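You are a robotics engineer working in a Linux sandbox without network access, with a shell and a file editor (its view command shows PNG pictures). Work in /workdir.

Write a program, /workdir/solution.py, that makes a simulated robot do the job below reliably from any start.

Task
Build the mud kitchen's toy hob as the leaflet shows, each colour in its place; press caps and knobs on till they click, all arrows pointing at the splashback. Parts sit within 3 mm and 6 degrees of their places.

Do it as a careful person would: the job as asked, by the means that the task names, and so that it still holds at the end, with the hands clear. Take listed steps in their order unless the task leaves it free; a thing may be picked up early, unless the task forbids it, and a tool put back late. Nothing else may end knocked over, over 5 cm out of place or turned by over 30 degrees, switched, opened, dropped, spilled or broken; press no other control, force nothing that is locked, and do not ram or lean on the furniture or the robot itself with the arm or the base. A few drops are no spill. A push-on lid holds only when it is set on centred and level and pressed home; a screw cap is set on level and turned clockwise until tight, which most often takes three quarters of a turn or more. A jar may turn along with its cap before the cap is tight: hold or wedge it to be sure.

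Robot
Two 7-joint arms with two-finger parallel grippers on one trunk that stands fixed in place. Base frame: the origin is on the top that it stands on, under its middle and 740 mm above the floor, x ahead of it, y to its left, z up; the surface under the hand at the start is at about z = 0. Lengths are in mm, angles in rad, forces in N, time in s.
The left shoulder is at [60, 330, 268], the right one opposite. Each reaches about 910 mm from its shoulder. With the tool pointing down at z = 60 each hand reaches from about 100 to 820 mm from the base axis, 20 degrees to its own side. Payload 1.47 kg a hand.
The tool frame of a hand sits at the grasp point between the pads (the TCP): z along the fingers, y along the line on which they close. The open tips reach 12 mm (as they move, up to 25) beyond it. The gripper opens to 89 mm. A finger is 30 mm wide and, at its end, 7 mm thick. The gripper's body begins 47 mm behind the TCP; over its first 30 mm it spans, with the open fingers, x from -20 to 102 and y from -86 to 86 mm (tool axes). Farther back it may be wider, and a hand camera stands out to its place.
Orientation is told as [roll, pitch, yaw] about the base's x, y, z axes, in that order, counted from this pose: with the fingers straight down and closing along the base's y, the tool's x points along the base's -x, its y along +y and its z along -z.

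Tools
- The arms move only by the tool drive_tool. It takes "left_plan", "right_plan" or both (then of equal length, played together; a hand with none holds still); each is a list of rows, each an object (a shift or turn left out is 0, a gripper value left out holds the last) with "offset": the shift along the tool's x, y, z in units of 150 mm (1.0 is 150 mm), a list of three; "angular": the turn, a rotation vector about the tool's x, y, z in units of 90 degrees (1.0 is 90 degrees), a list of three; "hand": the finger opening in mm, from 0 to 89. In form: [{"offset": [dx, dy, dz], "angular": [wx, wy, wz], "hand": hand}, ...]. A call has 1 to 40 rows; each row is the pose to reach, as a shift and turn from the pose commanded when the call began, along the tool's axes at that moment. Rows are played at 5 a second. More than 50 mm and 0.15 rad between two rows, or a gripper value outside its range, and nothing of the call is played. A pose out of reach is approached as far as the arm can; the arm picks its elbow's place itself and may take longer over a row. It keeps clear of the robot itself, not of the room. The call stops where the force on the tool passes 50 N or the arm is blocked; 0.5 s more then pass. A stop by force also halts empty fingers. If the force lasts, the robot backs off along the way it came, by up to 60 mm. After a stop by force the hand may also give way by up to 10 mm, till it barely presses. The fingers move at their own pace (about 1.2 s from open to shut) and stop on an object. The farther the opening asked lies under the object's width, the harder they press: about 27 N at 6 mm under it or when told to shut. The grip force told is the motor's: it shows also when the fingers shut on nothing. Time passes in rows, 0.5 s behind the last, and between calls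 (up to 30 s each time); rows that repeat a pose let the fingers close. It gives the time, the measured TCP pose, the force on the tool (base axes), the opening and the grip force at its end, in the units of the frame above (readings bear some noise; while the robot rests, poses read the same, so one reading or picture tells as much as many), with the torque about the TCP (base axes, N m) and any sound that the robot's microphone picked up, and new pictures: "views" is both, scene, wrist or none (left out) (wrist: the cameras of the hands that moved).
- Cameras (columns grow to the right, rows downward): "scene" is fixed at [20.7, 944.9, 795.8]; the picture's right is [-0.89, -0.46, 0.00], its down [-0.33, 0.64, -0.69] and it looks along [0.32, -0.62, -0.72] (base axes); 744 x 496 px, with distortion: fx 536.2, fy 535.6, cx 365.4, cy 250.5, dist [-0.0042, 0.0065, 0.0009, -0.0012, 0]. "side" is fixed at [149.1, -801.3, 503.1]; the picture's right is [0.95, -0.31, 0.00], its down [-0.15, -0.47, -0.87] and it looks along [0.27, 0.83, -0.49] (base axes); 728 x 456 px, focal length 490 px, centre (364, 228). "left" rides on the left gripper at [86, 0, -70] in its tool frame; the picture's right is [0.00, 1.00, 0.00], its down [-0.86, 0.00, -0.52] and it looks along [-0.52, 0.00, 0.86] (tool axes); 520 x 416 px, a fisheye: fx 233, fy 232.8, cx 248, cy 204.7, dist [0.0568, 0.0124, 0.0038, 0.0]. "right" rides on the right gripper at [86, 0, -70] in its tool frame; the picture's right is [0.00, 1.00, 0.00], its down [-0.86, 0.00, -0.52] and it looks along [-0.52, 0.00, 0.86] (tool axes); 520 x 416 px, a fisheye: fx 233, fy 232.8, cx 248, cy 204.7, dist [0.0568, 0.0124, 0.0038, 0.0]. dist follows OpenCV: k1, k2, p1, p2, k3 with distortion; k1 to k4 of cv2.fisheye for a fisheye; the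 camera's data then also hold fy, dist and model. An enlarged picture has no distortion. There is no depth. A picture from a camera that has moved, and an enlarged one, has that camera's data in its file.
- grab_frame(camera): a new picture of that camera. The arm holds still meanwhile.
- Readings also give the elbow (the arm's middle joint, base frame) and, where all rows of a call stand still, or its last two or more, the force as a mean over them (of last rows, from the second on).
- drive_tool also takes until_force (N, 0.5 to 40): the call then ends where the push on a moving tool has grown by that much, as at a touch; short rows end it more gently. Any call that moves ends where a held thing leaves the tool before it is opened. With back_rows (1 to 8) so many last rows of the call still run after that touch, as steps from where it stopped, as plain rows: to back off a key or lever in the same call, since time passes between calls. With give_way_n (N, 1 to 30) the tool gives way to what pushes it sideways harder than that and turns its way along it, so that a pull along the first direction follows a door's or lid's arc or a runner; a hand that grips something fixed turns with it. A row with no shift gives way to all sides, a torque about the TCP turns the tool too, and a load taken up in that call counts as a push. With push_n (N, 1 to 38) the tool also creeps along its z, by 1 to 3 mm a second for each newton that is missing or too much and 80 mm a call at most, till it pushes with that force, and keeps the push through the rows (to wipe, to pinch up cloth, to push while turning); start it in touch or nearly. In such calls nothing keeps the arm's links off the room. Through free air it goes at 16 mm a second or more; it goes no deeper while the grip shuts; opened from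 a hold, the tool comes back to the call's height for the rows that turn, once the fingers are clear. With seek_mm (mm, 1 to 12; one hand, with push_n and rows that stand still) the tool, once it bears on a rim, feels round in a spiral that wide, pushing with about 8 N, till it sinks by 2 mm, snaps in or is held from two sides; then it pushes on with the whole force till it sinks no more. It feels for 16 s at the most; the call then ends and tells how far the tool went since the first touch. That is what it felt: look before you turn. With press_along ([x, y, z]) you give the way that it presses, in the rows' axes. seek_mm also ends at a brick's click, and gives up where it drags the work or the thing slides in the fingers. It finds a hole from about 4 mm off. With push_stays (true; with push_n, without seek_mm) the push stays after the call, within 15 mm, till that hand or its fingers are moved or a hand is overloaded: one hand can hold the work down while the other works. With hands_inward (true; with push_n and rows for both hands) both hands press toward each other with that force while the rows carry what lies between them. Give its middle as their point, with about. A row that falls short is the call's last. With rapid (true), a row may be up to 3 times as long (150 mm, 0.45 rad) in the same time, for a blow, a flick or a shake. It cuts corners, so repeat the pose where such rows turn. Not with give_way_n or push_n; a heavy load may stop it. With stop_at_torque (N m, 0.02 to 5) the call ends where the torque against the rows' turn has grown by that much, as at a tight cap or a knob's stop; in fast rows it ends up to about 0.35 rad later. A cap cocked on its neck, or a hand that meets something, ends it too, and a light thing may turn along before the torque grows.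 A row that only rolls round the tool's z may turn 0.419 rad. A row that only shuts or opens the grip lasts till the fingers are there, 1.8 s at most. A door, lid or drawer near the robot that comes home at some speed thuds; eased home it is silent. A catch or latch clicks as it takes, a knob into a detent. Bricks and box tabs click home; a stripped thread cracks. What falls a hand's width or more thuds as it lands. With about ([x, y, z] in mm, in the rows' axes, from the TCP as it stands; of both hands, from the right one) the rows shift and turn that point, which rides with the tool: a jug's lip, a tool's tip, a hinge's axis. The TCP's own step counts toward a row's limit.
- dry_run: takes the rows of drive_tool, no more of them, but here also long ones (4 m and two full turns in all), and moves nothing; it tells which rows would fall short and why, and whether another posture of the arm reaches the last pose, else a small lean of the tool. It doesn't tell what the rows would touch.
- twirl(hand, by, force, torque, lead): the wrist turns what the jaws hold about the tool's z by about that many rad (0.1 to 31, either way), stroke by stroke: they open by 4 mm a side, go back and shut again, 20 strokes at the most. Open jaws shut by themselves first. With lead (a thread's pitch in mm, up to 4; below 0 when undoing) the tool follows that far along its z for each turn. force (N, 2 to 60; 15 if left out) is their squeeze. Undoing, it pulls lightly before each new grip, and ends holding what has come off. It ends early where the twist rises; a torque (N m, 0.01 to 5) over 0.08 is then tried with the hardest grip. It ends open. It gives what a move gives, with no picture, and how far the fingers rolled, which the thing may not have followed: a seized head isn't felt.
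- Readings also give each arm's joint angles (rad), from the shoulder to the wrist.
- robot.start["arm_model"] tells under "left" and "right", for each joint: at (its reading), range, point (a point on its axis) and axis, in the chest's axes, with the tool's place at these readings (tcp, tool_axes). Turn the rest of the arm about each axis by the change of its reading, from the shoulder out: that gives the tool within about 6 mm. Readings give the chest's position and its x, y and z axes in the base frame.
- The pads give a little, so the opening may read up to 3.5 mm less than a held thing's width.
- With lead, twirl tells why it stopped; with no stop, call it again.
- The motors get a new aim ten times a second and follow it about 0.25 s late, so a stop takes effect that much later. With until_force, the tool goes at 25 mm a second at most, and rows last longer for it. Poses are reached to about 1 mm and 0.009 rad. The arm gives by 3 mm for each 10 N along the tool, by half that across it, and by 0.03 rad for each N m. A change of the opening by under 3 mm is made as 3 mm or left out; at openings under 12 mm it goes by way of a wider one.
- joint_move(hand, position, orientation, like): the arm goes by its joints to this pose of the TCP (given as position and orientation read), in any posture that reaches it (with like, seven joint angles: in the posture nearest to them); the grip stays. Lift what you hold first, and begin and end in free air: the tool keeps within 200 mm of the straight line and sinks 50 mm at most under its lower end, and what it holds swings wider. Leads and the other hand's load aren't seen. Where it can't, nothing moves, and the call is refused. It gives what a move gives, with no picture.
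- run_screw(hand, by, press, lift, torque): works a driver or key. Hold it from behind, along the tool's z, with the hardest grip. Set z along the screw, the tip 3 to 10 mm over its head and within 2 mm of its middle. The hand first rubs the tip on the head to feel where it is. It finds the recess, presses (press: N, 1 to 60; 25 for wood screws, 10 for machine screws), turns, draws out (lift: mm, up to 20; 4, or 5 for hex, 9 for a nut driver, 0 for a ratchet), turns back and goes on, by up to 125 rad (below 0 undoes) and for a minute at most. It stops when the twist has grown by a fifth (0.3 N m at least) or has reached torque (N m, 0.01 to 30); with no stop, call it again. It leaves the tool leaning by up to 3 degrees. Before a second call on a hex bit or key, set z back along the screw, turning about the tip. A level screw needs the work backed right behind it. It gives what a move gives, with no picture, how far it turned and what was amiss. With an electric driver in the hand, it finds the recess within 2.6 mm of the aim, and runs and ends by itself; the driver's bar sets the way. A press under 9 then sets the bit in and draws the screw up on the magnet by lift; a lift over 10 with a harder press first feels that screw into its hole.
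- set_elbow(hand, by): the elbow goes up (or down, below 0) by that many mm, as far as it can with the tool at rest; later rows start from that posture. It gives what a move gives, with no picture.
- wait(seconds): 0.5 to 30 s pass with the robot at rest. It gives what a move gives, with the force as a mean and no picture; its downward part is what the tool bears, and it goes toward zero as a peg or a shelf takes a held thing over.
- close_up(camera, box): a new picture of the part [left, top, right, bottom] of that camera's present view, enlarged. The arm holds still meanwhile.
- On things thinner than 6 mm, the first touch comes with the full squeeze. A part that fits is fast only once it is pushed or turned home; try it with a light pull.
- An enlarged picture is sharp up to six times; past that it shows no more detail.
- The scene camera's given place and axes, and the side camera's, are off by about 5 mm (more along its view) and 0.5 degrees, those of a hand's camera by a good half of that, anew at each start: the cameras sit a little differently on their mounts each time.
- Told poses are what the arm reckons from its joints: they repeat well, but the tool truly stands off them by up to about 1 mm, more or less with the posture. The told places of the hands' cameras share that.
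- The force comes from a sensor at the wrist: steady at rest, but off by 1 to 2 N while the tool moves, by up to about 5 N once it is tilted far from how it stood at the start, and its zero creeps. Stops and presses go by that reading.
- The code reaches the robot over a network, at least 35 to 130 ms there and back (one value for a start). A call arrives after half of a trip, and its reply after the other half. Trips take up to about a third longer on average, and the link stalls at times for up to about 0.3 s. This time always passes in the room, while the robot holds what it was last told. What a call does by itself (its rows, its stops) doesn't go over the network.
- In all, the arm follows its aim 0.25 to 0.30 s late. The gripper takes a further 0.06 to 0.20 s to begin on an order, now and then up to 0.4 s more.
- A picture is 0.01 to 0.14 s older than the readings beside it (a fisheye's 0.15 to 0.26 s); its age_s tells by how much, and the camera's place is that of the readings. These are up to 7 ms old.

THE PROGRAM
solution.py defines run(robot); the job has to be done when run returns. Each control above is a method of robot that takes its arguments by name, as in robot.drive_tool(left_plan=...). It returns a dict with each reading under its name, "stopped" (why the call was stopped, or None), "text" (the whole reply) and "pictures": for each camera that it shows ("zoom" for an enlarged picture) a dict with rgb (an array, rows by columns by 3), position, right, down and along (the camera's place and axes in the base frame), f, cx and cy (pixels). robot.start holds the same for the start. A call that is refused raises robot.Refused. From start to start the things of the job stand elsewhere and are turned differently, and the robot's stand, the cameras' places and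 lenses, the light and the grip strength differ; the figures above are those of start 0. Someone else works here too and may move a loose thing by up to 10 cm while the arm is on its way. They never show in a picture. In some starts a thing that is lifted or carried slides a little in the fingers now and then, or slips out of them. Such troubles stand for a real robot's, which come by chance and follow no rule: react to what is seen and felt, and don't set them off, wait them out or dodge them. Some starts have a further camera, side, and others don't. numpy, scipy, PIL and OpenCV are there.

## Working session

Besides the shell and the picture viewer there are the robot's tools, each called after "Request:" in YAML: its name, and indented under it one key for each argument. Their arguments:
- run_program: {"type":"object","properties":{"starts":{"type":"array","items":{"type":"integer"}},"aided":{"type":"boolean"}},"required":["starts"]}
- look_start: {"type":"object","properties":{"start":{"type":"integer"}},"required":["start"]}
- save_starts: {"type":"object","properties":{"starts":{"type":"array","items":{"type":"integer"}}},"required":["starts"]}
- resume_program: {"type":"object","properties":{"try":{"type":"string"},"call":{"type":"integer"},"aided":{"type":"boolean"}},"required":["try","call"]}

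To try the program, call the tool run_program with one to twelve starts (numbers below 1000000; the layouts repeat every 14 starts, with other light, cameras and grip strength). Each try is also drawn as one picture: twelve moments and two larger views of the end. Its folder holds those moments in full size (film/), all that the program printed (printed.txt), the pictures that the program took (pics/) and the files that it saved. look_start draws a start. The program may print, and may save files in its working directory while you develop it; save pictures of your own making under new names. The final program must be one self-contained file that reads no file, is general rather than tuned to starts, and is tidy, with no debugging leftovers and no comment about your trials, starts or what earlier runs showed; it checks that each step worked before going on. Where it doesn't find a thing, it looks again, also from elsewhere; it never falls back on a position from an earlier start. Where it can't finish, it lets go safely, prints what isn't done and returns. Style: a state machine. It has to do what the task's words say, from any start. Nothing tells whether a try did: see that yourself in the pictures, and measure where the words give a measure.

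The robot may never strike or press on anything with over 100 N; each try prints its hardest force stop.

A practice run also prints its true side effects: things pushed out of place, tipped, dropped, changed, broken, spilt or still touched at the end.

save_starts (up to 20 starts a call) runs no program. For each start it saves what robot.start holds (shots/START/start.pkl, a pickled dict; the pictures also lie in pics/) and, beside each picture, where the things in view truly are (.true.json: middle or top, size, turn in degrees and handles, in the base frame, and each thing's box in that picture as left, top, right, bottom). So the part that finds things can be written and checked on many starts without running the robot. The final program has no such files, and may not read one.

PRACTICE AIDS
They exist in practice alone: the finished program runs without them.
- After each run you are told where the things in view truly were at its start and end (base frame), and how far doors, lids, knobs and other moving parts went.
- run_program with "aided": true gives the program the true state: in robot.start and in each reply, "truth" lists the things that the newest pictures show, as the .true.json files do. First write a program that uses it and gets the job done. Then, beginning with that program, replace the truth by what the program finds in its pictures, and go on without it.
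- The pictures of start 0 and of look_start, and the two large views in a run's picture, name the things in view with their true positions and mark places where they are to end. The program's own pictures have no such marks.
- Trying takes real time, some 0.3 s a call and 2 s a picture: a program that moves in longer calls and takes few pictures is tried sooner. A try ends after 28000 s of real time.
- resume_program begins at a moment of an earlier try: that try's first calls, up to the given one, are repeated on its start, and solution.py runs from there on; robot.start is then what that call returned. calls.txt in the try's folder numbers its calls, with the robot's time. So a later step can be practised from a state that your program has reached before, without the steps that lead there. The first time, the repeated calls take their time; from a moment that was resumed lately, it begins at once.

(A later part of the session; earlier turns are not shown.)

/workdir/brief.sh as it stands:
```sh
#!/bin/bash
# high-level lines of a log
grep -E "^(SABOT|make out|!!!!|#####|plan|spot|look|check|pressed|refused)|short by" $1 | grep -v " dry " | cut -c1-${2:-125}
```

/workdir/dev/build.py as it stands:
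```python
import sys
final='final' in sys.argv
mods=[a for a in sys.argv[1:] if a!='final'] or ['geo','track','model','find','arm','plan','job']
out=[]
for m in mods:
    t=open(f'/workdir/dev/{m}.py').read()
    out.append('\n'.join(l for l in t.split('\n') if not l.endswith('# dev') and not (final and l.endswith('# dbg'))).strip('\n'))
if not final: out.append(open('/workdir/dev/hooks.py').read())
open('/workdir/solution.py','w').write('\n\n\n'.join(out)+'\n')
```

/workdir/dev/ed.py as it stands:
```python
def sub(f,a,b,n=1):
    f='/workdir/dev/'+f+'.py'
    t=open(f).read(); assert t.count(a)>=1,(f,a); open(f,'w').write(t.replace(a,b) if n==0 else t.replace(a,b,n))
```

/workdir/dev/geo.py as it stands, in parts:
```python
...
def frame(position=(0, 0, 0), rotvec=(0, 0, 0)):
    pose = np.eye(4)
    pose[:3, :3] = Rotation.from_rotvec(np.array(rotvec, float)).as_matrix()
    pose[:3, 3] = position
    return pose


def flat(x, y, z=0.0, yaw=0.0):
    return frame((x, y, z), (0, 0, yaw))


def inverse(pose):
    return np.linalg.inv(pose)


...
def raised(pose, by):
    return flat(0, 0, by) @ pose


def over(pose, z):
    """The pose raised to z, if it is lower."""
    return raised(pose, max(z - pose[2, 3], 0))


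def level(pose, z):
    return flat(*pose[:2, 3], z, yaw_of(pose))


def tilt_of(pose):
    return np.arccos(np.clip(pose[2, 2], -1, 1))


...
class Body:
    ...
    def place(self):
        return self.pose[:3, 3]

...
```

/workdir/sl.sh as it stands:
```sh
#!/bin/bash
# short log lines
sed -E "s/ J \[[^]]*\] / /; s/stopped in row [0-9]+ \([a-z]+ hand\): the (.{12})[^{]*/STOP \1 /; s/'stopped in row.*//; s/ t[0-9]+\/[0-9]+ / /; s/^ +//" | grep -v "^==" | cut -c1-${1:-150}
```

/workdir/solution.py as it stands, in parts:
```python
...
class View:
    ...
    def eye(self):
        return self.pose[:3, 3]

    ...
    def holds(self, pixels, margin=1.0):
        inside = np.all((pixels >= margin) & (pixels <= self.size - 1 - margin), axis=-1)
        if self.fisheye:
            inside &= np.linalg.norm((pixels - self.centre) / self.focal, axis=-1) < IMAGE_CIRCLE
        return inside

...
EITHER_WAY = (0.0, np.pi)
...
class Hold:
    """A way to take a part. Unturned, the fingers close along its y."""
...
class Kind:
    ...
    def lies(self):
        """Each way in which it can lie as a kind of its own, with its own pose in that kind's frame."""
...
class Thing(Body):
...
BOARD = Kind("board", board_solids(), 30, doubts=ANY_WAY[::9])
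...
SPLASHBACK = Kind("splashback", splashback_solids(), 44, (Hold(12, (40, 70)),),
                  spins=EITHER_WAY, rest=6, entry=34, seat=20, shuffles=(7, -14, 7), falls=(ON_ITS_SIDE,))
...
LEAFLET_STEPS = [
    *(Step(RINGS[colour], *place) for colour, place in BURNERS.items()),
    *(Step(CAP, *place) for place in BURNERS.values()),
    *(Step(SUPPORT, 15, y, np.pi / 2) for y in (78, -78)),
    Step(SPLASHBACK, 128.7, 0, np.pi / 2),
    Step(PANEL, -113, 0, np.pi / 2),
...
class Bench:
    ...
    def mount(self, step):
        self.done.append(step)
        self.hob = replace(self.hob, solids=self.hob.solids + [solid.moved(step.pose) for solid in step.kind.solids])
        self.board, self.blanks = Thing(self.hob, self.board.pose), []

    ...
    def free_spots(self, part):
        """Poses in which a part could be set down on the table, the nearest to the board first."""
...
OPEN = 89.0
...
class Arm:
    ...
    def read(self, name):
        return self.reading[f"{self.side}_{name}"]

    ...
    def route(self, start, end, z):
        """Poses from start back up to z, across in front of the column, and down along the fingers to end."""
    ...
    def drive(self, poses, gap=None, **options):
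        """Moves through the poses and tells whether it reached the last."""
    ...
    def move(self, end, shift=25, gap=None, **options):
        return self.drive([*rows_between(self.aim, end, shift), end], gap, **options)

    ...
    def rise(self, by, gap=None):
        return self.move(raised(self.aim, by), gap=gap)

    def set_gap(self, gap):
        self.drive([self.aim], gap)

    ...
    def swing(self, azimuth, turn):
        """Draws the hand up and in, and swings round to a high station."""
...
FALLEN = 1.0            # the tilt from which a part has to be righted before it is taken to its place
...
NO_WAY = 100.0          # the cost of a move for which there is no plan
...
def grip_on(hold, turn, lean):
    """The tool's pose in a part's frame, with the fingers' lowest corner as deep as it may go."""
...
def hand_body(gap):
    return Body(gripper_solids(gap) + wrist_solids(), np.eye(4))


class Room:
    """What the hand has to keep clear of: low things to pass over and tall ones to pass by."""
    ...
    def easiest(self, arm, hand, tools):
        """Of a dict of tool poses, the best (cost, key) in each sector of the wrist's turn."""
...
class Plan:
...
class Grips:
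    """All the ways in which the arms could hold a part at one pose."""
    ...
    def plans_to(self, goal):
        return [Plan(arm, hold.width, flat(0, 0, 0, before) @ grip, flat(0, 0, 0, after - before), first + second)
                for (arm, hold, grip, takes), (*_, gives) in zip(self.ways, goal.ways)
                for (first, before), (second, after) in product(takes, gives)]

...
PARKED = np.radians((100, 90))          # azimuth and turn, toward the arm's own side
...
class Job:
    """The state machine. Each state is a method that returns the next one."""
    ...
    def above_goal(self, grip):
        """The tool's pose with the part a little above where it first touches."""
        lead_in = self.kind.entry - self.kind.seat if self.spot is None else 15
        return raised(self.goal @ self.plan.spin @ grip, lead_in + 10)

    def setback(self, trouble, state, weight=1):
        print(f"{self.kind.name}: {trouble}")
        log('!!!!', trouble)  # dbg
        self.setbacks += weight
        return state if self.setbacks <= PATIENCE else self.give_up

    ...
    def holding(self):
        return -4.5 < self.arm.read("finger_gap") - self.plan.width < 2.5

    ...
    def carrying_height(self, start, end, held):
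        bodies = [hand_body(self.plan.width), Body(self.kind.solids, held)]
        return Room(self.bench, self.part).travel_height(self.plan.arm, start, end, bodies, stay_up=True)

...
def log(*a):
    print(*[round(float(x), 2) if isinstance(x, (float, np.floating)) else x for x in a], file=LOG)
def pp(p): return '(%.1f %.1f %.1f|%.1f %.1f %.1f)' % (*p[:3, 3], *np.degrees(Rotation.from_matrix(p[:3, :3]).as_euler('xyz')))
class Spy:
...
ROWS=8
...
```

```bash
cd /workdir/dev && python3 - <<'E'
from ed import sub
sub('plan','''HOVER = 75.0            # how far above its grip the hand looks at a part
''','''HOVER = 75.0            # how far above its grip the hand looks at a part
MEETING = flat(375, 0, 200)     # where a splashback that has fallen flat changes hands
''')
sub('plan','''def tumbles(arms, room, part, spot):''','''def rolled(pose, by):
    """A pose turned about the long axis of a splashback at the meeting place."""
    return MEETING @ frame(rotvec=(by, 0, 0)) @ inverse(MEETING) @ pose


def offers(arms, room, part):
    """Plans that bring a fallen splashback to the meeting place, flat and held across its edges."""
    kind, own = part.kind.lies[1]
    kind = replace(kind, holds=(Hold(part.kind.height, (2.5, 12)),), spins=EITHER_WAY)
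    take, give = Grips(arms, room, kind, part.pose @ inverse(own), False), Grips(arms, room, kind, MEETING, True)
    return [replace(plan, grip=inverse(own) @ plan.grip, spin=plan.spin @ own) for plan in take.plans_to(give)]


def tumbles(arms, room, part, spot):''')
sub('job','''        if tilt_of(part.pose) > FALLEN:
            options = [] if self.spot is None else tumbles(self.arms, Room(self.bench, part), part, self.spot)
        else:
''','''        if tilt_of(part.pose) > FALLEN:
            options = [] if self.spot is None else self.rightings(self.spot)
        else:
''')
sub('job','''    def hemmed_in(self, part, coming):''','''    def rightings(self, spot):
        room = Room(self.bench, self.part)
        return offers(self.arms, room, self.part) if spot is MEETING else tumbles(self.arms, room, self.part, spot)

    def hemmed_in(self, part, coming):''')
sub('job','''            room = Room(self.bench, part)
            costs = [min((plan.cost for plan in tumbles(self.arms, room, part, spot)), default=NO_WAY) for spot in spots]
''','''            spots = [MEETING] if self.kind is SPLASHBACK else spots
            costs = [min((plan.cost for plan in self.rightings(spot)), default=NO_WAY) for spot in spots]
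''')
sub('job','''        return self.setback(trouble, self.find_board)

    def lift(self):''','''        return self.setback(trouble, self.find_board if self.spot is None else self.put_back)

    def lift(self):''')
sub('job','''        return self.set_down if self.holding() else self.lose_part

''','''        if not self.holding():
            return self.lose_part
        return self.hand_over if self.spot is MEETING else self.set_down

    def hand_over(self):
        """Rights a fallen splashback: one hand tilts it toward the other, which takes it by its faces."""
        giver, (hold,) = self.arm, self.kind.holds
        taker, = (arm for arm in self.arms if arm is not giver)
        lying, standing = MEETING @ self.plan.spin @ inverse(self.held), raised(MEETING, -self.kind.height / 2)
        plan = Plan(taker, hold.width, flat(-70, 0) @ grip_on(hold, 0, 0), np.eye(4), 0)
        roll = giver.outward * np.pi / 4
        take = rolled(standing @ plan.grip, roll)
        taker.swing(0, 0)
        taken = (giver.move(rolled(raised(lying, -hold.width / 2), -roll)) and giver.holds(self.plan.width)
                 and taker.move(take @ flat(0, 0, -90), gap=50) and taker.move(take, 6, until_force=8))
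        if taken:
            taker.set_gap(hold.width - 10)
            taken = taker.holds(hold.width)
        idle = giver if taken else taker
        idle.set_gap(OPEN)
        idle.move(idle.aim @ flat(0, 0, -150))
        idle.swing(*idle.outward * PARKED)
        if not taken:
            giver.move(lying)
            return self.setback("the other hand didn't get it", self.put_back)
        taker.move(standing @ plan.grip)
        self.arm, self.plan, self.held = taker, plan, inverse(plan.grip)
        spots = self.bench.free_spots(self.part)
        ways = Room(self.bench).easiest(taker, hand_body(plan.opening), dict(enumerate(spots @ plan.grip)))
        self.spot = spots[min(ways)[1]] if ways else level(self.origin, 0)
        return self.carry_to_spot

''')
sub('job','''        return -4.5 < self.arm.read("finger_gap") - self.plan.width < 2.5
''','''        return self.arm.holds(self.plan.width)
''')
sub('arm','''    @property
    def pose(self):
        pose = frame(self.read("position"))''','''    def holds(self, width):
        return -4.5 < self.read("finger_gap") - width < 2.5

    @property
    def pose(self):
        pose = frame(self.read("position"))''')
sub('job','dict(enumerate(spots @ plan.grip)))','''
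                                        {k: spot @ plan.grip for k, spot in enumerate(spots)})''')
sub('job','hand_body(plan.opening), \n','hand_body(plan.opening),\n')
E
grep -n -A6 "^def level\|^def yaw_of" geo.py
cat > sab.py <<'E'
# test harness: the splashback dropped on purpose, from a resumed try
def run(robot):
    J = Job(Spy(robot)); J.steps = list(LEAFLET_STEPS[10:]); J.step = J.steps[0]; B = J.bench
    B.board = Thing(BOARD, np.eye(4))
    for s in LEAFLET_STEPS[:10]: B.mount(s)
    B.board = None
    bring, todo = J.bring, [ROWS] if ROWS else []
    if not ROWS: J.dropped.add(SPLASHBACK)
    def sabotage():
        if not todo: return bring()
        a = J.arm; above = J.above_goal(inverse(J.held)); z = J.carrying_height(a.aim, above, J.held)
        R = a.route(a.aim, over(above, z), z); k = min(todo.pop(), len(R) - 1)
        a.drive(R[:k]); a.rise(15)
        a.move(a.aim @ frame(rotvec=(ROLL, 0, 0)))
        log('SABOTAGE', pp(a.pose @ J.held)); a.set_gap(70); a.rise(40); a.move(a.aim @ frame(rotvec=(-ROLL, 0, 0)))
        return J.lose_part
    sabotage.__name__ = 'bring'
    J.bring = sabotage
    def done(): J.steps = []; return J.finish
    J.next_step = done
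    J.run()
E
cd .. && python3 dev/build.py && echo "ROWS, ROLL=9, 0.5" >> solution.py && cat dev/sab.py >> solution.py
```

```text
37:def yaw_of(pose):
38-    return np.arctan2(pose[1, 0], pose[0, 0])
39-
40-
41-def rotvec_of(pose):
42-    return Rotation.from_matrix(pose[:3, :3]).as_rotvec()
43-
--
54:def level(pose, z):
55-    return flat(*pose[:2, 3], z, yaw_of(pose))
56-
57-
58-def tilt_of(pose):
59-    return np.arccos(np.clip(pose[2, 2], -1, 1))
60-
```

Request:
resume_program:
  try: "031_start425"
  call: 370
  aided: false

```text
start 425: the program ran to its end; ended at 1112 s after 273 calls; force stops 0; side effects: none; picture: runs/034_start425/film.png
truly, at the start (base frame, mm): toy hob board middle [356.0, 208.0, 33.0], turned -91.0 degrees; red burner ring middle [475.0, -20.0, 7.0], turned 93.0 degrees; blue burner ring middle [146.0, 235.0, 7.0], turned -99.0 degrees; yellow burner ring middle [409.0, 440.0, 7.0], turned -78.0 degrees; green burner ring middle [134.0, 85.0, 7.0], turned 97.0 degrees; black pan support middle [413.0, 580.0, 24.0], turned -88.0 degrees; black pan support middle [496.0, -154.0, 24.0], turned -73.0 degrees; white knob panel middle [220.0, 721.0, 6.0], turned 7.0 degrees; red knob collar middle [136.0, -21.0, 4.0], turned -91.0 degrees; blue knob collar middle [100.0, 621.0, 4.0], turned 180.0 degrees; yellow knob collar middle [43.0, 471.0, 4.0], turned -112.0 degrees; green knob collar middle [181.0, -191.0, 4.0], turned 53.0 degrees; teal splashback middle [379.0, -292.0, 41.0], turned -6.0 degrees; black burner cap middle [229.0, 446.0, 7.0], turned 54.0 degrees; black burner cap middle [248.0, -24.0, 7.0], turned -41.0 degrees; black burner cap middle [403.0, -9.0, 7.0], turned -24.0 degrees
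truly, at the end (base frame, mm): toy hob board middle [356.0, 208.0, 33.0], turned -91.0 degrees; red burner ring middle [327.0, 286.0, 41.0], turned 124.0 degrees; blue burner ring middle [419.0, 285.0, 41.0], turned -57.0 degrees; yellow burner ring middle [416.0, 128.0, 41.0], turned -130.0 degrees; green burner ring middle [324.0, 130.0, 41.0], turned 145.0 degrees; black pan support middle [373.0, 285.0, 49.0], turned 89.0 degrees; black pan support middle [370.0, 129.0, 49.0], turned -91.0 degrees; white knob panel middle [220.0, 721.0, 6.0], turned 7.0 degrees; red knob collar middle [136.0, -21.0, 4.0], turned -91.0 degrees; blue knob collar middle [100.0, 621.0, 4.0], turned 180.0 degrees; yellow knob collar middle [43.0, 471.0, 4.0], turned -112.0 degrees; green knob collar middle [181.0, -191.0, 4.0], turned 53.0 degrees; teal splashback middle [485.0, 204.0, 55.0], turned 89.0 degrees; black burner cap middle [327.0, 286.0, 54.0], turned 4.0 degrees; black burner cap middle [324.0, 130.0, 56.0], turned -22.0 degrees; black burner cap middle [416.0, 128.0, 54.0], turned -1.0 degrees
splashback: it slipped out of the fingers
The hob is built.
```

```bash
cd /workdir && ./brief.sh runs/034_start425/log.txt | head -40; awk '/^== hand_over/{f=1} /^== inspect/{f=0} f' runs/034_start425/log.txt | ./sl.sh 130 | head -30; ls runs/034_start425/film
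```

```text
##### splashback (378.1 -292.8 6.0|0.0 0.0 173.8)
plan right lean -12.0 turns -13.1 37.69 2.62 0
look 0.98 (378.0 -293.3 6.0|0.0 0.0 173.8) (0.1 0.6 0.0|0.0 0.0 -0.0)
SABOTAGE (371.6 -153.8 110.3|-27.5 1.4 -143.7)
!!!! it slipped out of the fingers
##### splashback (339.2 -98.6 6.9|89.3 0.4 33.6)
make out [(0.96, 89, 0), (0.83, 89, 0), (0.82, 90, 0), (0.23, 18, 4), (0.1, 0, 6)]
spot 0.65 (375.0 0.0 200.0|0.0 0.0 0.0)
plan right lean -0.0 turns -0.59 -46.33 0.65 0
look 0.98 (339.1 -98.3 7.1|90.0 -0.1 33.6) (-0.1 1.1 0.0|0.0 0.0 0.1)
make out [(0.64, 0, 0), (0.4, 0, 6), (0.09, 89, 0), (0.08, 89, 0), (0.08, 79, 9), (-0.09, 76, 7)]
plan left lean 0.08 turns -17.36 105.34 1.34 1
look 0.97 (530.5 475.8 -0.6|-0.3 0.6 -0.1) (-0.1 0.1 -0.6|-0.0 0.5 0.0)
check 0.98 (0.3 -0.5 0.8|0.1 0.2 -0.0)
#220 joint l n0  [317.8, 635.8, 279.6] F [-0.2, -0.5, 0.4] g 88.8 0.0  
#221 joint l n0  [460.0, 329.4, 280.0] F [-0.1, -0.1, 0.0] g 88.8 0.1  
#222 drive r n7  [374.9, -11.4, 210.8] F [0.5, -0.8, -0.8] g 70.3 27.2  
#223 drive l n13  [304.5, 85.6, 284.4] F [0.4, -0.2, 0.3] g 49.6 0.1  
#224 drive l n17 {'until_force': 8} [305.0, 21.6, 221.1] F [0.1, 0.0, 0.0] g 49.6 0.1  
#225 drive l n1  [305.0, 22.0, 220.8] F [0.2, 0.8, 0.4] g 11.8 24.4  
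#226 drive r n1  [375.0, -11.7, 211.1] F [0.6, -0.6, 0.4] g 88.4 0.1  
#227 drive r n7  [375.2, -117.3, 318.1] F [0.6, -1.1, 0.4] g 88.4 0.1  
#228 joint r n0  [395.7, -547.7, 279.6] F [0.8, -0.1, 0.3] g 88.4 0.1  
#229 joint r n0  [-9.4, -723.7, 280.1] F [0.7, -0.5, 0.2] g 88.4 0.0  
#230 drive l n7  [305.8, 0.5, 229.5] F [-0.2, -0.4, -1.2] g 11.8 24.4  
#231 drive l n18  [459.7, 476.2, 273.9] F [0.1, -0.2, -1.1] g 11.8 23.9  
#232 drive l n40 {'until_force': 5} [459.3, 476.8, 153.8] F [-0.2, -0.3, -1.3] g 11.8 23.8  
#233 drive l n33 {'until_force': 5} [460.5, 477.3, 65.5] F [-0.6, -0.6, 1.3] g 11.8 24.4 STOP force on the {
#234 drive l n1  [460.5, 477.3, 65.4] F [-0.2, -0.2, 0.4] g 24.4 0.0  
#235 drive l n4  [460.0, 476.9, 90.3] F [-0.1, -0.3, 0.1] g 24.4 0.0  
#236 drive l n3  [460.2, 477.4, 130.2] F [0.2, -0.6, -0.1] g 60.3 0.1  
00_535s.png
01_563s.png
02_594s.png
03_662s.png
04_697s.png
05_735s.png
06_775s.png
07_827s.png
08_889s.png
09_1001s.png
10_1057s.png
11_1112s.png
```

View /workdir/runs/034_start425/film.png

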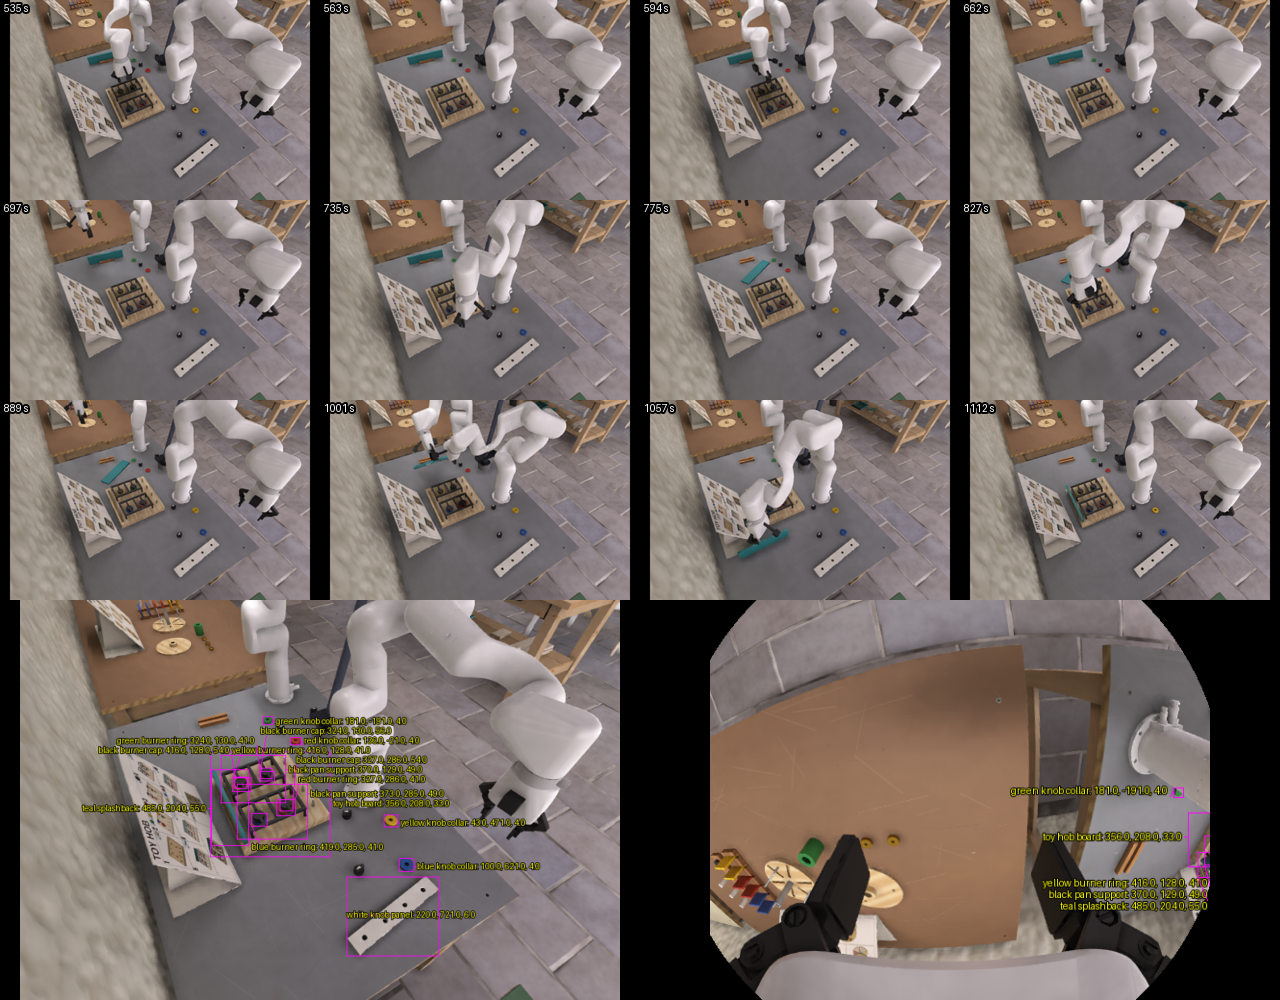

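```bash
cd /workdir && python3 dev/build.py && echo "ROWS, ROLL=99, 0.5" >> solution.py && sed -i 's/k = min(todo.pop(), len(R) - 1)/k = min(todo.pop(), len(R) - 4)/' dev/sab.py && cat dev/sab.py >> solution.py
```

```text
(no output)
```

Request:
resume_program:
  try: "031_start6"
  call: 375
  aided: false

```text
start 6: the program ran to its end; ended at 801 s after 137 calls; force stops 0; side effects: none; picture: runs/035_start6/film.png
truly, at the start (base frame, mm): toy hob board middle [381.0, -245.0, 33.0], turned -88.0 degrees; red burner ring middle [520.0, -481.0, 7.0], turned -103.0 degrees; blue burner ring middle [21.0, -87.0, 7.0], turned -78.0 degrees; yellow burner ring middle [93.0, -190.0, 7.0], turned 114.0 degrees; green burner ring middle [428.0, -463.0, 7.0], turned -79.0 degrees; black pan support middle [444.0, 84.0, 24.0], turned -100.0 degrees; black pan support middle [463.0, -600.0, 24.0], turned -91.0 degrees; white knob panel middle [578.0, 232.0, 6.0], turned 178.0 degrees; red knob collar middle [186.0, -688.0, 4.0], turned -120.0 degrees; blue knob collar middle [291.0, 175.0, 4.0], turned 29.0 degrees; yellow knob collar middle [254.0, 47.0, 4.0], turned -94.0 degrees; green knob collar middle [174.0, -514.0, 4.0], turned -32.0 degrees; teal splashback middle [435.0, -725.0, 41.0], turned 1.0 degrees; black burner cap middle [244.0, -26.0, 7.0], turned -138.0 degrees; black burner cap middle [150.0, -409.0, 7.0], turned -98.0 degrees; black burner cap middle [339.0, -473.0, 7.0], turned -104.0 degrees
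truly, at the end (base frame, mm): toy hob board middle [381.0, -245.0, 33.0], turned -88.0 degrees; red burner ring middle [346.0, -168.0, 41.0], turned -19.0 degrees; blue burner ring middle [439.0, -165.0, 41.0], turned -113.0 degrees; yellow burner ring middle [445.0, -321.0, 41.0], turned 39.0 degrees; green burner ring middle [353.0, -324.0, 41.0], turned -20.0 degrees; black pan support middle [392.0, -166.0, 49.0], turned -88.0 degrees; black pan support middle [399.0, -323.0, 49.0], turned 92.0 degrees; white knob panel middle [578.0, 232.0, 6.0], turned 178.0 degrees; red knob collar middle [186.0, -688.0, 4.0], turned -120.0 degrees; blue knob collar middle [291.0, 175.0, 4.0], turned 29.0 degrees; yellow knob collar middle [254.0, 47.0, 4.0], turned -94.0 degrees; green knob collar middle [174.0, -514.0, 4.0], turned -32.0 degrees; teal splashback middle [510.0, -241.0, 55.0], turned 92.0 degrees; black burner cap middle [347.0, -169.0, 54.0], turned 129.0 degrees; black burner cap middle [353.0, -325.0, 56.0], turned -53.0 degrees; black burner cap middle [445.0, -321.0, 54.0], turned -78.0 degrees
splashback: it slipped out of the fingers
The hob is built.
```

Request:
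resume_program:
  try: "031_start429"
  call: 375
  aided: false

```text
start 429: the program ran to its end; ended at 954 s after 199 calls; force stops 0; side effects: none; picture: runs/036_start429/film.png
truly, at the start (base frame, mm): toy hob board middle [372.0, 56.0, 33.0], turned -90.0 degrees; red burner ring middle [476.0, -163.0, 7.0], turned -93.0 degrees; blue burner ring middle [420.0, 287.0, 7.0], turned -110.0 degrees; yellow burner ring middle [532.0, 286.0, 7.0], turned -85.0 degrees; green burner ring middle [364.0, -164.0, 7.0], turned 146.0 degrees; black pan support middle [498.0, 399.0, 24.0], turned -91.0 degrees; black pan support middle [539.0, -287.0, 24.0], turned -92.0 degrees; white knob panel middle [328.0, 534.0, 6.0], turned -11.0 degrees; red knob collar middle [451.0, -509.0, 4.0], turned 113.0 degrees; blue knob collar middle [183.0, 170.0, 4.0], turned 60.0 degrees; yellow knob collar middle [106.0, 196.0, 4.0], turned -91.0 degrees; green knob collar middle [181.0, -356.0, 4.0], turned 147.0 degrees; teal splashback middle [380.0, -402.0, 41.0], turned 2.0 degrees; black burner cap middle [243.0, 264.0, 7.0], turned -101.0 degrees; black burner cap middle [146.0, -106.0, 7.0], turned 25.0 degrees; black burner cap middle [285.0, -165.0, 7.0], turned 175.0 degrees
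truly, at the end (base frame, mm): toy hob board middle [372.0, 56.0, 33.0], turned -90.0 degrees; red burner ring middle [342.0, 133.0, 41.0], turned -59.0 degrees; blue burner ring middle [434.0, 134.0, 41.0], turned 166.0 degrees; yellow burner ring middle [434.0, -22.0, 41.0], turned -40.0 degrees; green burner ring middle [342.0, -22.0, 41.0], turned 145.0 degrees; black pan support middle [388.0, 133.0, 49.0], turned 90.0 degrees; black pan support middle [388.0, -23.0, 49.0], turned -90.0 degrees; white knob panel middle [328.0, 534.0, 6.0], turned -11.0 degrees; red knob collar middle [451.0, -509.0, 4.0], turned 113.0 degrees; blue knob collar middle [183.0, 170.0, 4.0], turned 60.0 degrees; yellow knob collar middle [106.0, 196.0, 4.0], turned -91.0 degrees; green knob collar middle [181.0, -356.0, 4.0], turned 147.0 degrees; teal splashback middle [549.0, -42.0, 23.0], turned 89.0 degrees; black burner cap middle [341.0, 134.0, 54.0], turned -72.0 degrees; black burner cap middle [341.0, -22.0, 54.0], turned 5.0 degrees; black burner cap middle [433.0, -22.0, 54.0], turned -165.0 degrees
splashback: it slipped out of the fingers
splashback: no way to bring it to its place
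splashback: no way to bring it to its place
splashback: no way to bring it to its place
Not done: 1 x splashback not on; 1 x knob panel not on; 1 x red collar not on; 1 x blue collar not on; 1 x yellow collar not on; 1 x green collar not on; 4 x knob not on.
```

```bash
cd /workdir && ./brief.sh runs/035_start6/log.txt | head -20; echo; ./brief.sh runs/036_start429/log.txt | head -20; ls runs/036_start429/pics | tail -8
```

```text
##### splashback (434.8 -725.4 6.0|0.0 0.0 0.9)
plan right lean -0.0 turns 47.4 80.86 1.18 0
look 0.97 (432.7 -725.2 6.0|0.0 0.0 0.8) (-2.0 0.2 0.0|0.0 0.0 -0.1)
SABOTAGE (467.9 -305.6 110.4|28.6 0.0 77.7)
!!!! it slipped out of the fingers
##### splashback (473.5 -308.3 74.8|0.4 0.4 78.0)
make out [(0.78, 0, 74), (0.19, 0, 6), (0.18, 97, 66), (0.18, 84, 67), (0.08, 89, 0)]
plan right lean -0.05 turns 75.09 80.82 1.28 0
look 0.97 (474.0 -307.9 73.3|0.3 0.2 78.0) (0.9 0.1 -0.4|-0.0 0.3 -0.0)
check 0.98 (-0.5 0.4 -0.1|0.7 0.1 0.1)

##### splashback (379.9 -402.9 6.0|0.0 0.0 2.3)
plan right lean -0.0 turns 15.11 48.58 1.07 0
look 0.97 (380.7 -402.3 6.0|0.0 0.0 2.2) (0.8 0.6 0.0|0.0 0.0 -0.1)
SABOTAGE (447.9 -24.2 110.7|28.4 -0.1 81.0)
!!!! it slipped out of the fingers
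##### splashback (579.0 -43.5 3.8|58.6 -0.5 -90.8)
make out [(0.77, 121, -1), (0.77, 58, -1), (0.39, 89, 0), (0.25, 10, 16), (0.09, 0, 6)]
!!!! no way to bring it to its place
##### splashback (519.2 -42.6 40.4|121.4 0.5 89.2)
make out [(0.78, 121, -1), (0.78, 58, -1), (0.38, 89, 0), (0.37, 89, 0), (0.26, 10, 14), (0.09, 0, 6)]
!!!! no way to bring it to its place
##### splashback (579.2 -43.6 3.3|58.8 -0.3 -90.7)
make out [(0.77, 121, 0), (0.76, 58, 0), (0.4, 89, 0), (0.39, 89, 0), (0.26, 10, 15), (0.09, 0, 6)]
!!!! no way to bring it to its place
614_left.json
614_left.png
621_right.json
621_right.png
623_right.json
623_right.png
625_right.json
625_right.png
```

```bash
cd /workdir && grep -h "^splashback" runs/031_start413/log.txt runs/031_start304/log.txt | head -4; python3 dev/build.py && echo "ROWS, ROLL=99, 0.85" >> solution.py && sed -i 's/k = min(todo.pop(), len(R) - 4)/k = min(todo.pop(), len(R) - 6)/' dev/sab.py && cat dev/sab.py >> solution.py
```

```text
splashback (465.5 -705.1 6.0|0.0 0.0 176.1) 0.82
splashback (396.2 -234.1 6.0|0.0 0.0 0.2) 0.76
```

Request:
resume_program:
  try: "031_start6"
  call: 375
  aided: false

```text
start 6: the program ran to its end; ended at 885 s after 171 calls; force stops 0; side effects: none; picture: runs/037_start6/film.png
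truly, at the start (base frame, mm): toy hob board middle [381.0, -245.0, 33.0], turned -88.0 degrees; red burner ring middle [520.0, -481.0, 7.0], turned -103.0 degrees; blue burner ring middle [21.0, -87.0, 7.0], turned -78.0 degrees; yellow burner ring middle [93.0, -190.0, 7.0], turned 114.0 degrees; green burner ring middle [428.0, -463.0, 7.0], turned -79.0 degrees; black pan support middle [444.0, 84.0, 24.0], turned -100.0 degrees; black pan support middle [463.0, -600.0, 24.0], turned -91.0 degrees; white knob panel middle [578.0, 232.0, 6.0], turned 178.0 degrees; red knob collar middle [186.0, -688.0, 4.0], turned -120.0 degrees; blue knob collar middle [291.0, 175.0, 4.0], turned 29.0 degrees; yellow knob collar middle [254.0, 47.0, 4.0], turned -94.0 degrees; green knob collar middle [174.0, -514.0, 4.0], turned -32.0 degrees; teal splashback middle [435.0, -725.0, 41.0], turned 1.0 degrees; black burner cap middle [244.0, -26.0, 7.0], turned -138.0 degrees; black burner cap middle [150.0, -409.0, 7.0], turned -98.0 degrees; black burner cap middle [339.0, -473.0, 7.0], turned -104.0 degrees
truly, at the end (base frame, mm): toy hob board middle [381.0, -245.0, 33.0], turned -88.0 degrees; red burner ring middle [346.0, -168.0, 41.0], turned -19.0 degrees; blue burner ring middle [439.0, -165.0, 41.0], turned -113.0 degrees; yellow burner ring middle [445.0, -321.0, 41.0], turned 39.0 degrees; green burner ring middle [353.0, -324.0, 41.0], turned -20.0 degrees; black pan support middle [392.0, -166.0, 49.0], turned -88.0 degrees; black pan support middle [399.0, -322.0, 49.0], turned 92.0 degrees; white knob panel middle [578.0, 232.0, 6.0], turned 178.0 degrees; red knob collar middle [186.0, -688.0, 4.0], turned -120.0 degrees; blue knob collar middle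 [291.0, 175.0, 4.0], turned 29.0 degrees; yellow knob collar middle [254.0, 47.0, 4.0], turned -94.0 degrees; green knob collar middle [174.0, -514.0, 4.0], turned -32.0 degrees; teal splashback middle [510.0, -240.0, 55.0], turned 92.0 degrees; black burner cap middle [347.0, -169.0, 54.0], turned 129.0 degrees; black burner cap middle [353.0, -325.0, 56.0], turned -53.0 degrees; black burner cap middle [445.0, -321.0, 54.0], turned -78.0 degrees
splashback: it slipped out of the fingers
The hob is built.
```

```bash
cd /workdir && ./brief.sh runs/037_start6/log.txt | tail -9; for d in runs/02[5-9]_* runs/031_*; do [ -f $d/log.txt ] && echo $d $(grep -A8 "^##### splashback" $d/log.txt | grep -m1 "^plan" | cut -c1-11) $(grep -m1 "^##### splashback" $d/log.txt | cut -c17-36) $(grep -B3 -m1 "^##### splashback" $d/log.txt | grep -o "#[0-9]* t" | tail -1); done; grep -B6 -m1 "^##### splashback" runs/031_start6/log.txt | cut -c1-60
```

```text
##### splashback (466.6 -468.5 45.5|77.3 16.3 -121.9)
make out [(0.77, 101, 0), (0.75, 78, 0), (0.23, 0, 6), (0.22, 89, 0), (-0.74, 55, -24)]
spot 3.44 (375.0 0.0 200.0|0.0 0.0 0.0)
plan right lean -16.69 turns 80.14 -46.36 3.44 0
look 0.98 (406.7 -436.0 58.8|101.3 -16.7 58.0) (-0.0 -0.3 0.0|-0.2 -0.0 0.1)
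make out [(0.68, 0, 0), (0.31, 0, 6), (0.2, 86, 1), (0.09, 89, 0), (-0.8, 81, -18)]
plan right lean 0.16 turns -45.18 80.8 2.08 0
look 0.97 (528.9 144.5 0.3|0.0 0.3 0.1) (-0.0 -1.3 0.2|0.1 0.1 -0.2)
check 0.98 (0.7 -0.1 1.1|0.3 -0.1 0.1)
runs/025_start11
runs/026_start11
runs/027_start300 plan right (436.3 -725.5 6.0|0
runs/027_start302 plan left l (500.1 -193.5 6.0|0
runs/027_start308 plan right (454.0 -336.2 6.0|0
runs/027_start311 plan right (326.2 -318.1 6.0|0
runs/028_start284 plan right (335.8 -444.0 6.0|0
runs/028_start287 plan right (463.6 -706.7 6.0|0
runs/028_start304
runs/028_start305 plan left l (324.0 -204.2 6.0|0
runs/028_start306 plan right (505.4 -288.6 6.0|0
runs/028_start307 plan left l (469.4 -221.4 6.0|0
runs/031_start304 plan left l (396.2 -234.1 6.0|0
runs/031_start413 plan right (465.5 -705.1 6.0|0
runs/031_start425 plan right (378.2 -292.7 6.0|0
runs/031_start429 plan right (379.8 -402.1 6.0|0
runs/031_start6 plan right (433.2 -725.5 6.0|0
   #375 t538/504 drive r n4  [348.4, -325.2, 147.5] F [0.0, 
board 0.93 (380.4 -244.8 0.1|0.1 0.2 2.3) [-0.1   0.04]
check 0.95 (-0.4 0.2 0.1|-0.3 -0.1 180.0)
== next_step
== clear_corner
== choose_part
##### splashback (433.2 -725.5 6.0|0.0 0.0 0.8)
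```

```bash
cd /workdir && python3 dev/build.py && echo "ROWS, ROLL=99, -0.8" >> solution.py && sed -i 's/k = min(todo.pop(), len(R) - 6)/k = min(todo.pop(), len(R) - 4)/' dev/sab.py && cat dev/sab.py >> solution.py
```

```text
(no output)
```

Request:
resume_program:
  try: "031_start304"
  call: 367
  aided: false

```text
start 304: the program ran to its end; ended at 856 s after 169 calls; force stops 0; side effects: none; picture: runs/038_start304/film.png
truly, at the start (base frame, mm): toy hob board middle [385.0, 200.0, 33.0], turned -90.0 degrees; red burner ring middle [531.0, -13.0, 7.0], turned -31.0 degrees; blue burner ring middle [469.0, 402.0, 7.0], turned -84.0 degrees; yellow burner ring middle [559.0, 411.0, 7.0], turned -76.0 degrees; green burner ring middle [414.0, -17.0, 7.0], turned -91.0 degrees; black pan support middle [489.0, 539.0, 24.0], turned -89.0 degrees; black pan support middle [470.0, -126.0, 24.0], turned -89.0 degrees; white knob panel middle [363.0, 656.0, 6.0], turned 3.0 degrees; red knob collar middle [170.0, -202.0, 4.0], turned -131.0 degrees; blue knob collar middle [299.0, 748.0, 4.0], turned 156.0 degrees; yellow knob collar middle [73.0, 233.0, 4.0], turned 178.0 degrees; green knob collar middle [249.0, -86.0, 4.0], turned -108.0 degrees; teal splashback middle [396.0, -234.0, 41.0], turned 0.0 degrees; black burner cap middle [144.0, 414.0, 7.0], turned -76.0 degrees; black burner cap middle [87.0, 75.0, 7.0], turned 130.0 degrees; black burner cap middle [338.0, -17.0, 7.0], turned -69.0 degrees
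truly, at the end (base frame, mm): toy hob board middle [430.0, 185.0, 33.0], turned -90.0 degrees; red burner ring middle [399.0, 263.0, 41.0], turned 29.0 degrees; blue burner ring middle [491.0, 263.0, 41.0], turned -146.0 degrees; yellow burner ring middle [492.0, 107.0, 41.0], turned -105.0 degrees; green burner ring middle [400.0, 107.0, 41.0], turned -34.0 degrees; black pan support middle [445.0, 263.0, 49.0], turned 90.0 degrees; black pan support middle [446.0, 106.0, 49.0], turned -90.0 degrees; white knob panel middle [363.0, 656.0, 6.0], turned 3.0 degrees; red knob collar middle [170.0, -202.0, 4.0], turned -131.0 degrees; blue knob collar middle [299.0, 748.0, 4.0], turned 156.0 degrees; yellow knob collar middle [73.0, 233.0, 4.0], turned 178.0 degrees; green knob collar middle [249.0, -86.0, 4.0], turned -108.0 degrees; teal splashback middle [559.0, 186.0, 55.0], turned -90.0 degrees; black burner cap middle [399.0, 263.0, 54.0], turned -128.0 degrees; black burner cap middle [400.0, 106.0, 56.0], turned 100.0 degrees; black burner cap middle [492.0, 107.0, 56.0], turned -16.0 degrees
splashback: it slipped out of the fingers
The hob is built.
```

```bash
cd /workdir && ./brief.sh runs/038_start304/log.txt | tail -14; awk '/^== hand_over/{f=1} /^== inspect/{f=0} f' runs/038_start304/log.txt | ./sl.sh 110 | head -16
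```

```text
##### splashback (396.4 -234.2 6.0|0.0 0.0 0.0)
plan left lean -0.0 turns 59.25 -73.69 1.85 0
look 0.97 (394.9 -232.4 6.0|0.0 0.0 0.3) (-1.4 1.8 0.0|0.0 0.0 0.3)
SABOTAGE (490.1 113.1 121.6|-46.0 -0.0 -74.7)
!!!! it slipped out of the fingers
##### splashback (565.0 123.2 80.4|90.8 0.4 -75.1)
make out [(0.73, 90, 73), (0.73, 89, 73), (0.2, 0, 6), (0.06, 89, 0), (0.05, 89, 0)]
spot 0.75 (375.0 0.0 200.0|0.0 0.0 0.0)
plan left lean 0.07 turns -50.47 46.34 0.75 0
look 0.95 (564.9 123.0 80.0|90.2 -0.1 -75.1) (-0.1 0.5 0.1|0.2 -0.0 0.2)
make out [(0.67, 0, 0), (0.38, 0, 6), (0.06, 89, 0)]
plan left lean -11.97 turns 47.14 -74.13 2.87 0
look 0.98 (530.8 -172.2 1.2|-0.1 -0.7 0.1) (-1.1 1.4 1.1|-0.1 -0.7 0.1)
check 0.97 (1.0 -0.7 2.8|0.4 0.4 -179.9)
#118 joint r n0  [317.3, -636.3, 279.7] F [-0.1, -0.1, 0.0] g 88.8 0.1  
#119 joint r n0  [459.9, -330.0, 279.6] F [0.2, -0.3, -0.3] g 88.8 0.1  
#120 drive l n7  [374.7, 10.6, 211.2] F [0.3, -0.4, -1.8] g 70.0 20.4  
#121 drive r n13  [305.6, -84.1, 286.0] F [0.0, -0.3, -0.8] g 50.0 0.1  
#122 drive r n17 {'until_force': 8} [304.8, -20.7, 222.0] F [0.0, -0.6, -1.2] g 50.0 0.0  
#123 drive r n1  [304.9, -21.1, 221.7] F [0.1, -1.8, -1.3] g 12.0 19.3  
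#124 drive l n1  [373.8, 10.0, 211.6] F [0.3, -0.2, -0.3] g 88.4 0.1  
#125 drive l n7  [374.1, 116.9, 317.2] F [0.1, -0.6, -0.2] g 88.4 0.0  
#126 joint l n0  [395.4, 548.1, 280.5] F [0.4, -0.2, -0.6] g 88.4 0.1  
#127 joint l n0  [-8.0, 723.8, 280.1] F [0.3, 0.0, -0.4] g 88.4 0.1  
#128 drive r n7  [305.5, 0.4, 231.2] F [-0.1, -0.3, -1.8] g 12.0 19.4  
#129 drive r n11  [460.2, -174.2, 152.5] F [0.3, -0.3, -1.4] g 12.0 19.3  
#130 drive r n33 {'until_force': 5} [460.5, -173.4, 64.7] F [-0.3, -0.3, -0.6] g 12.0 19.4 STOP force on the {
#131 drive r n1  [460.5, -173.4, 64.6] F [0.0, -0.4, -0.1] g 23.6 0.1  
#132 drive r n4  [460.6, -172.9, 89.3] F [-0.1, 0.0, 0.1] g 23.6 0.1  
#133 drive r n3  [460.8, -173.6, 129.8] F [0.2, 0.0, -0.2] g 59.6 0.0  
```

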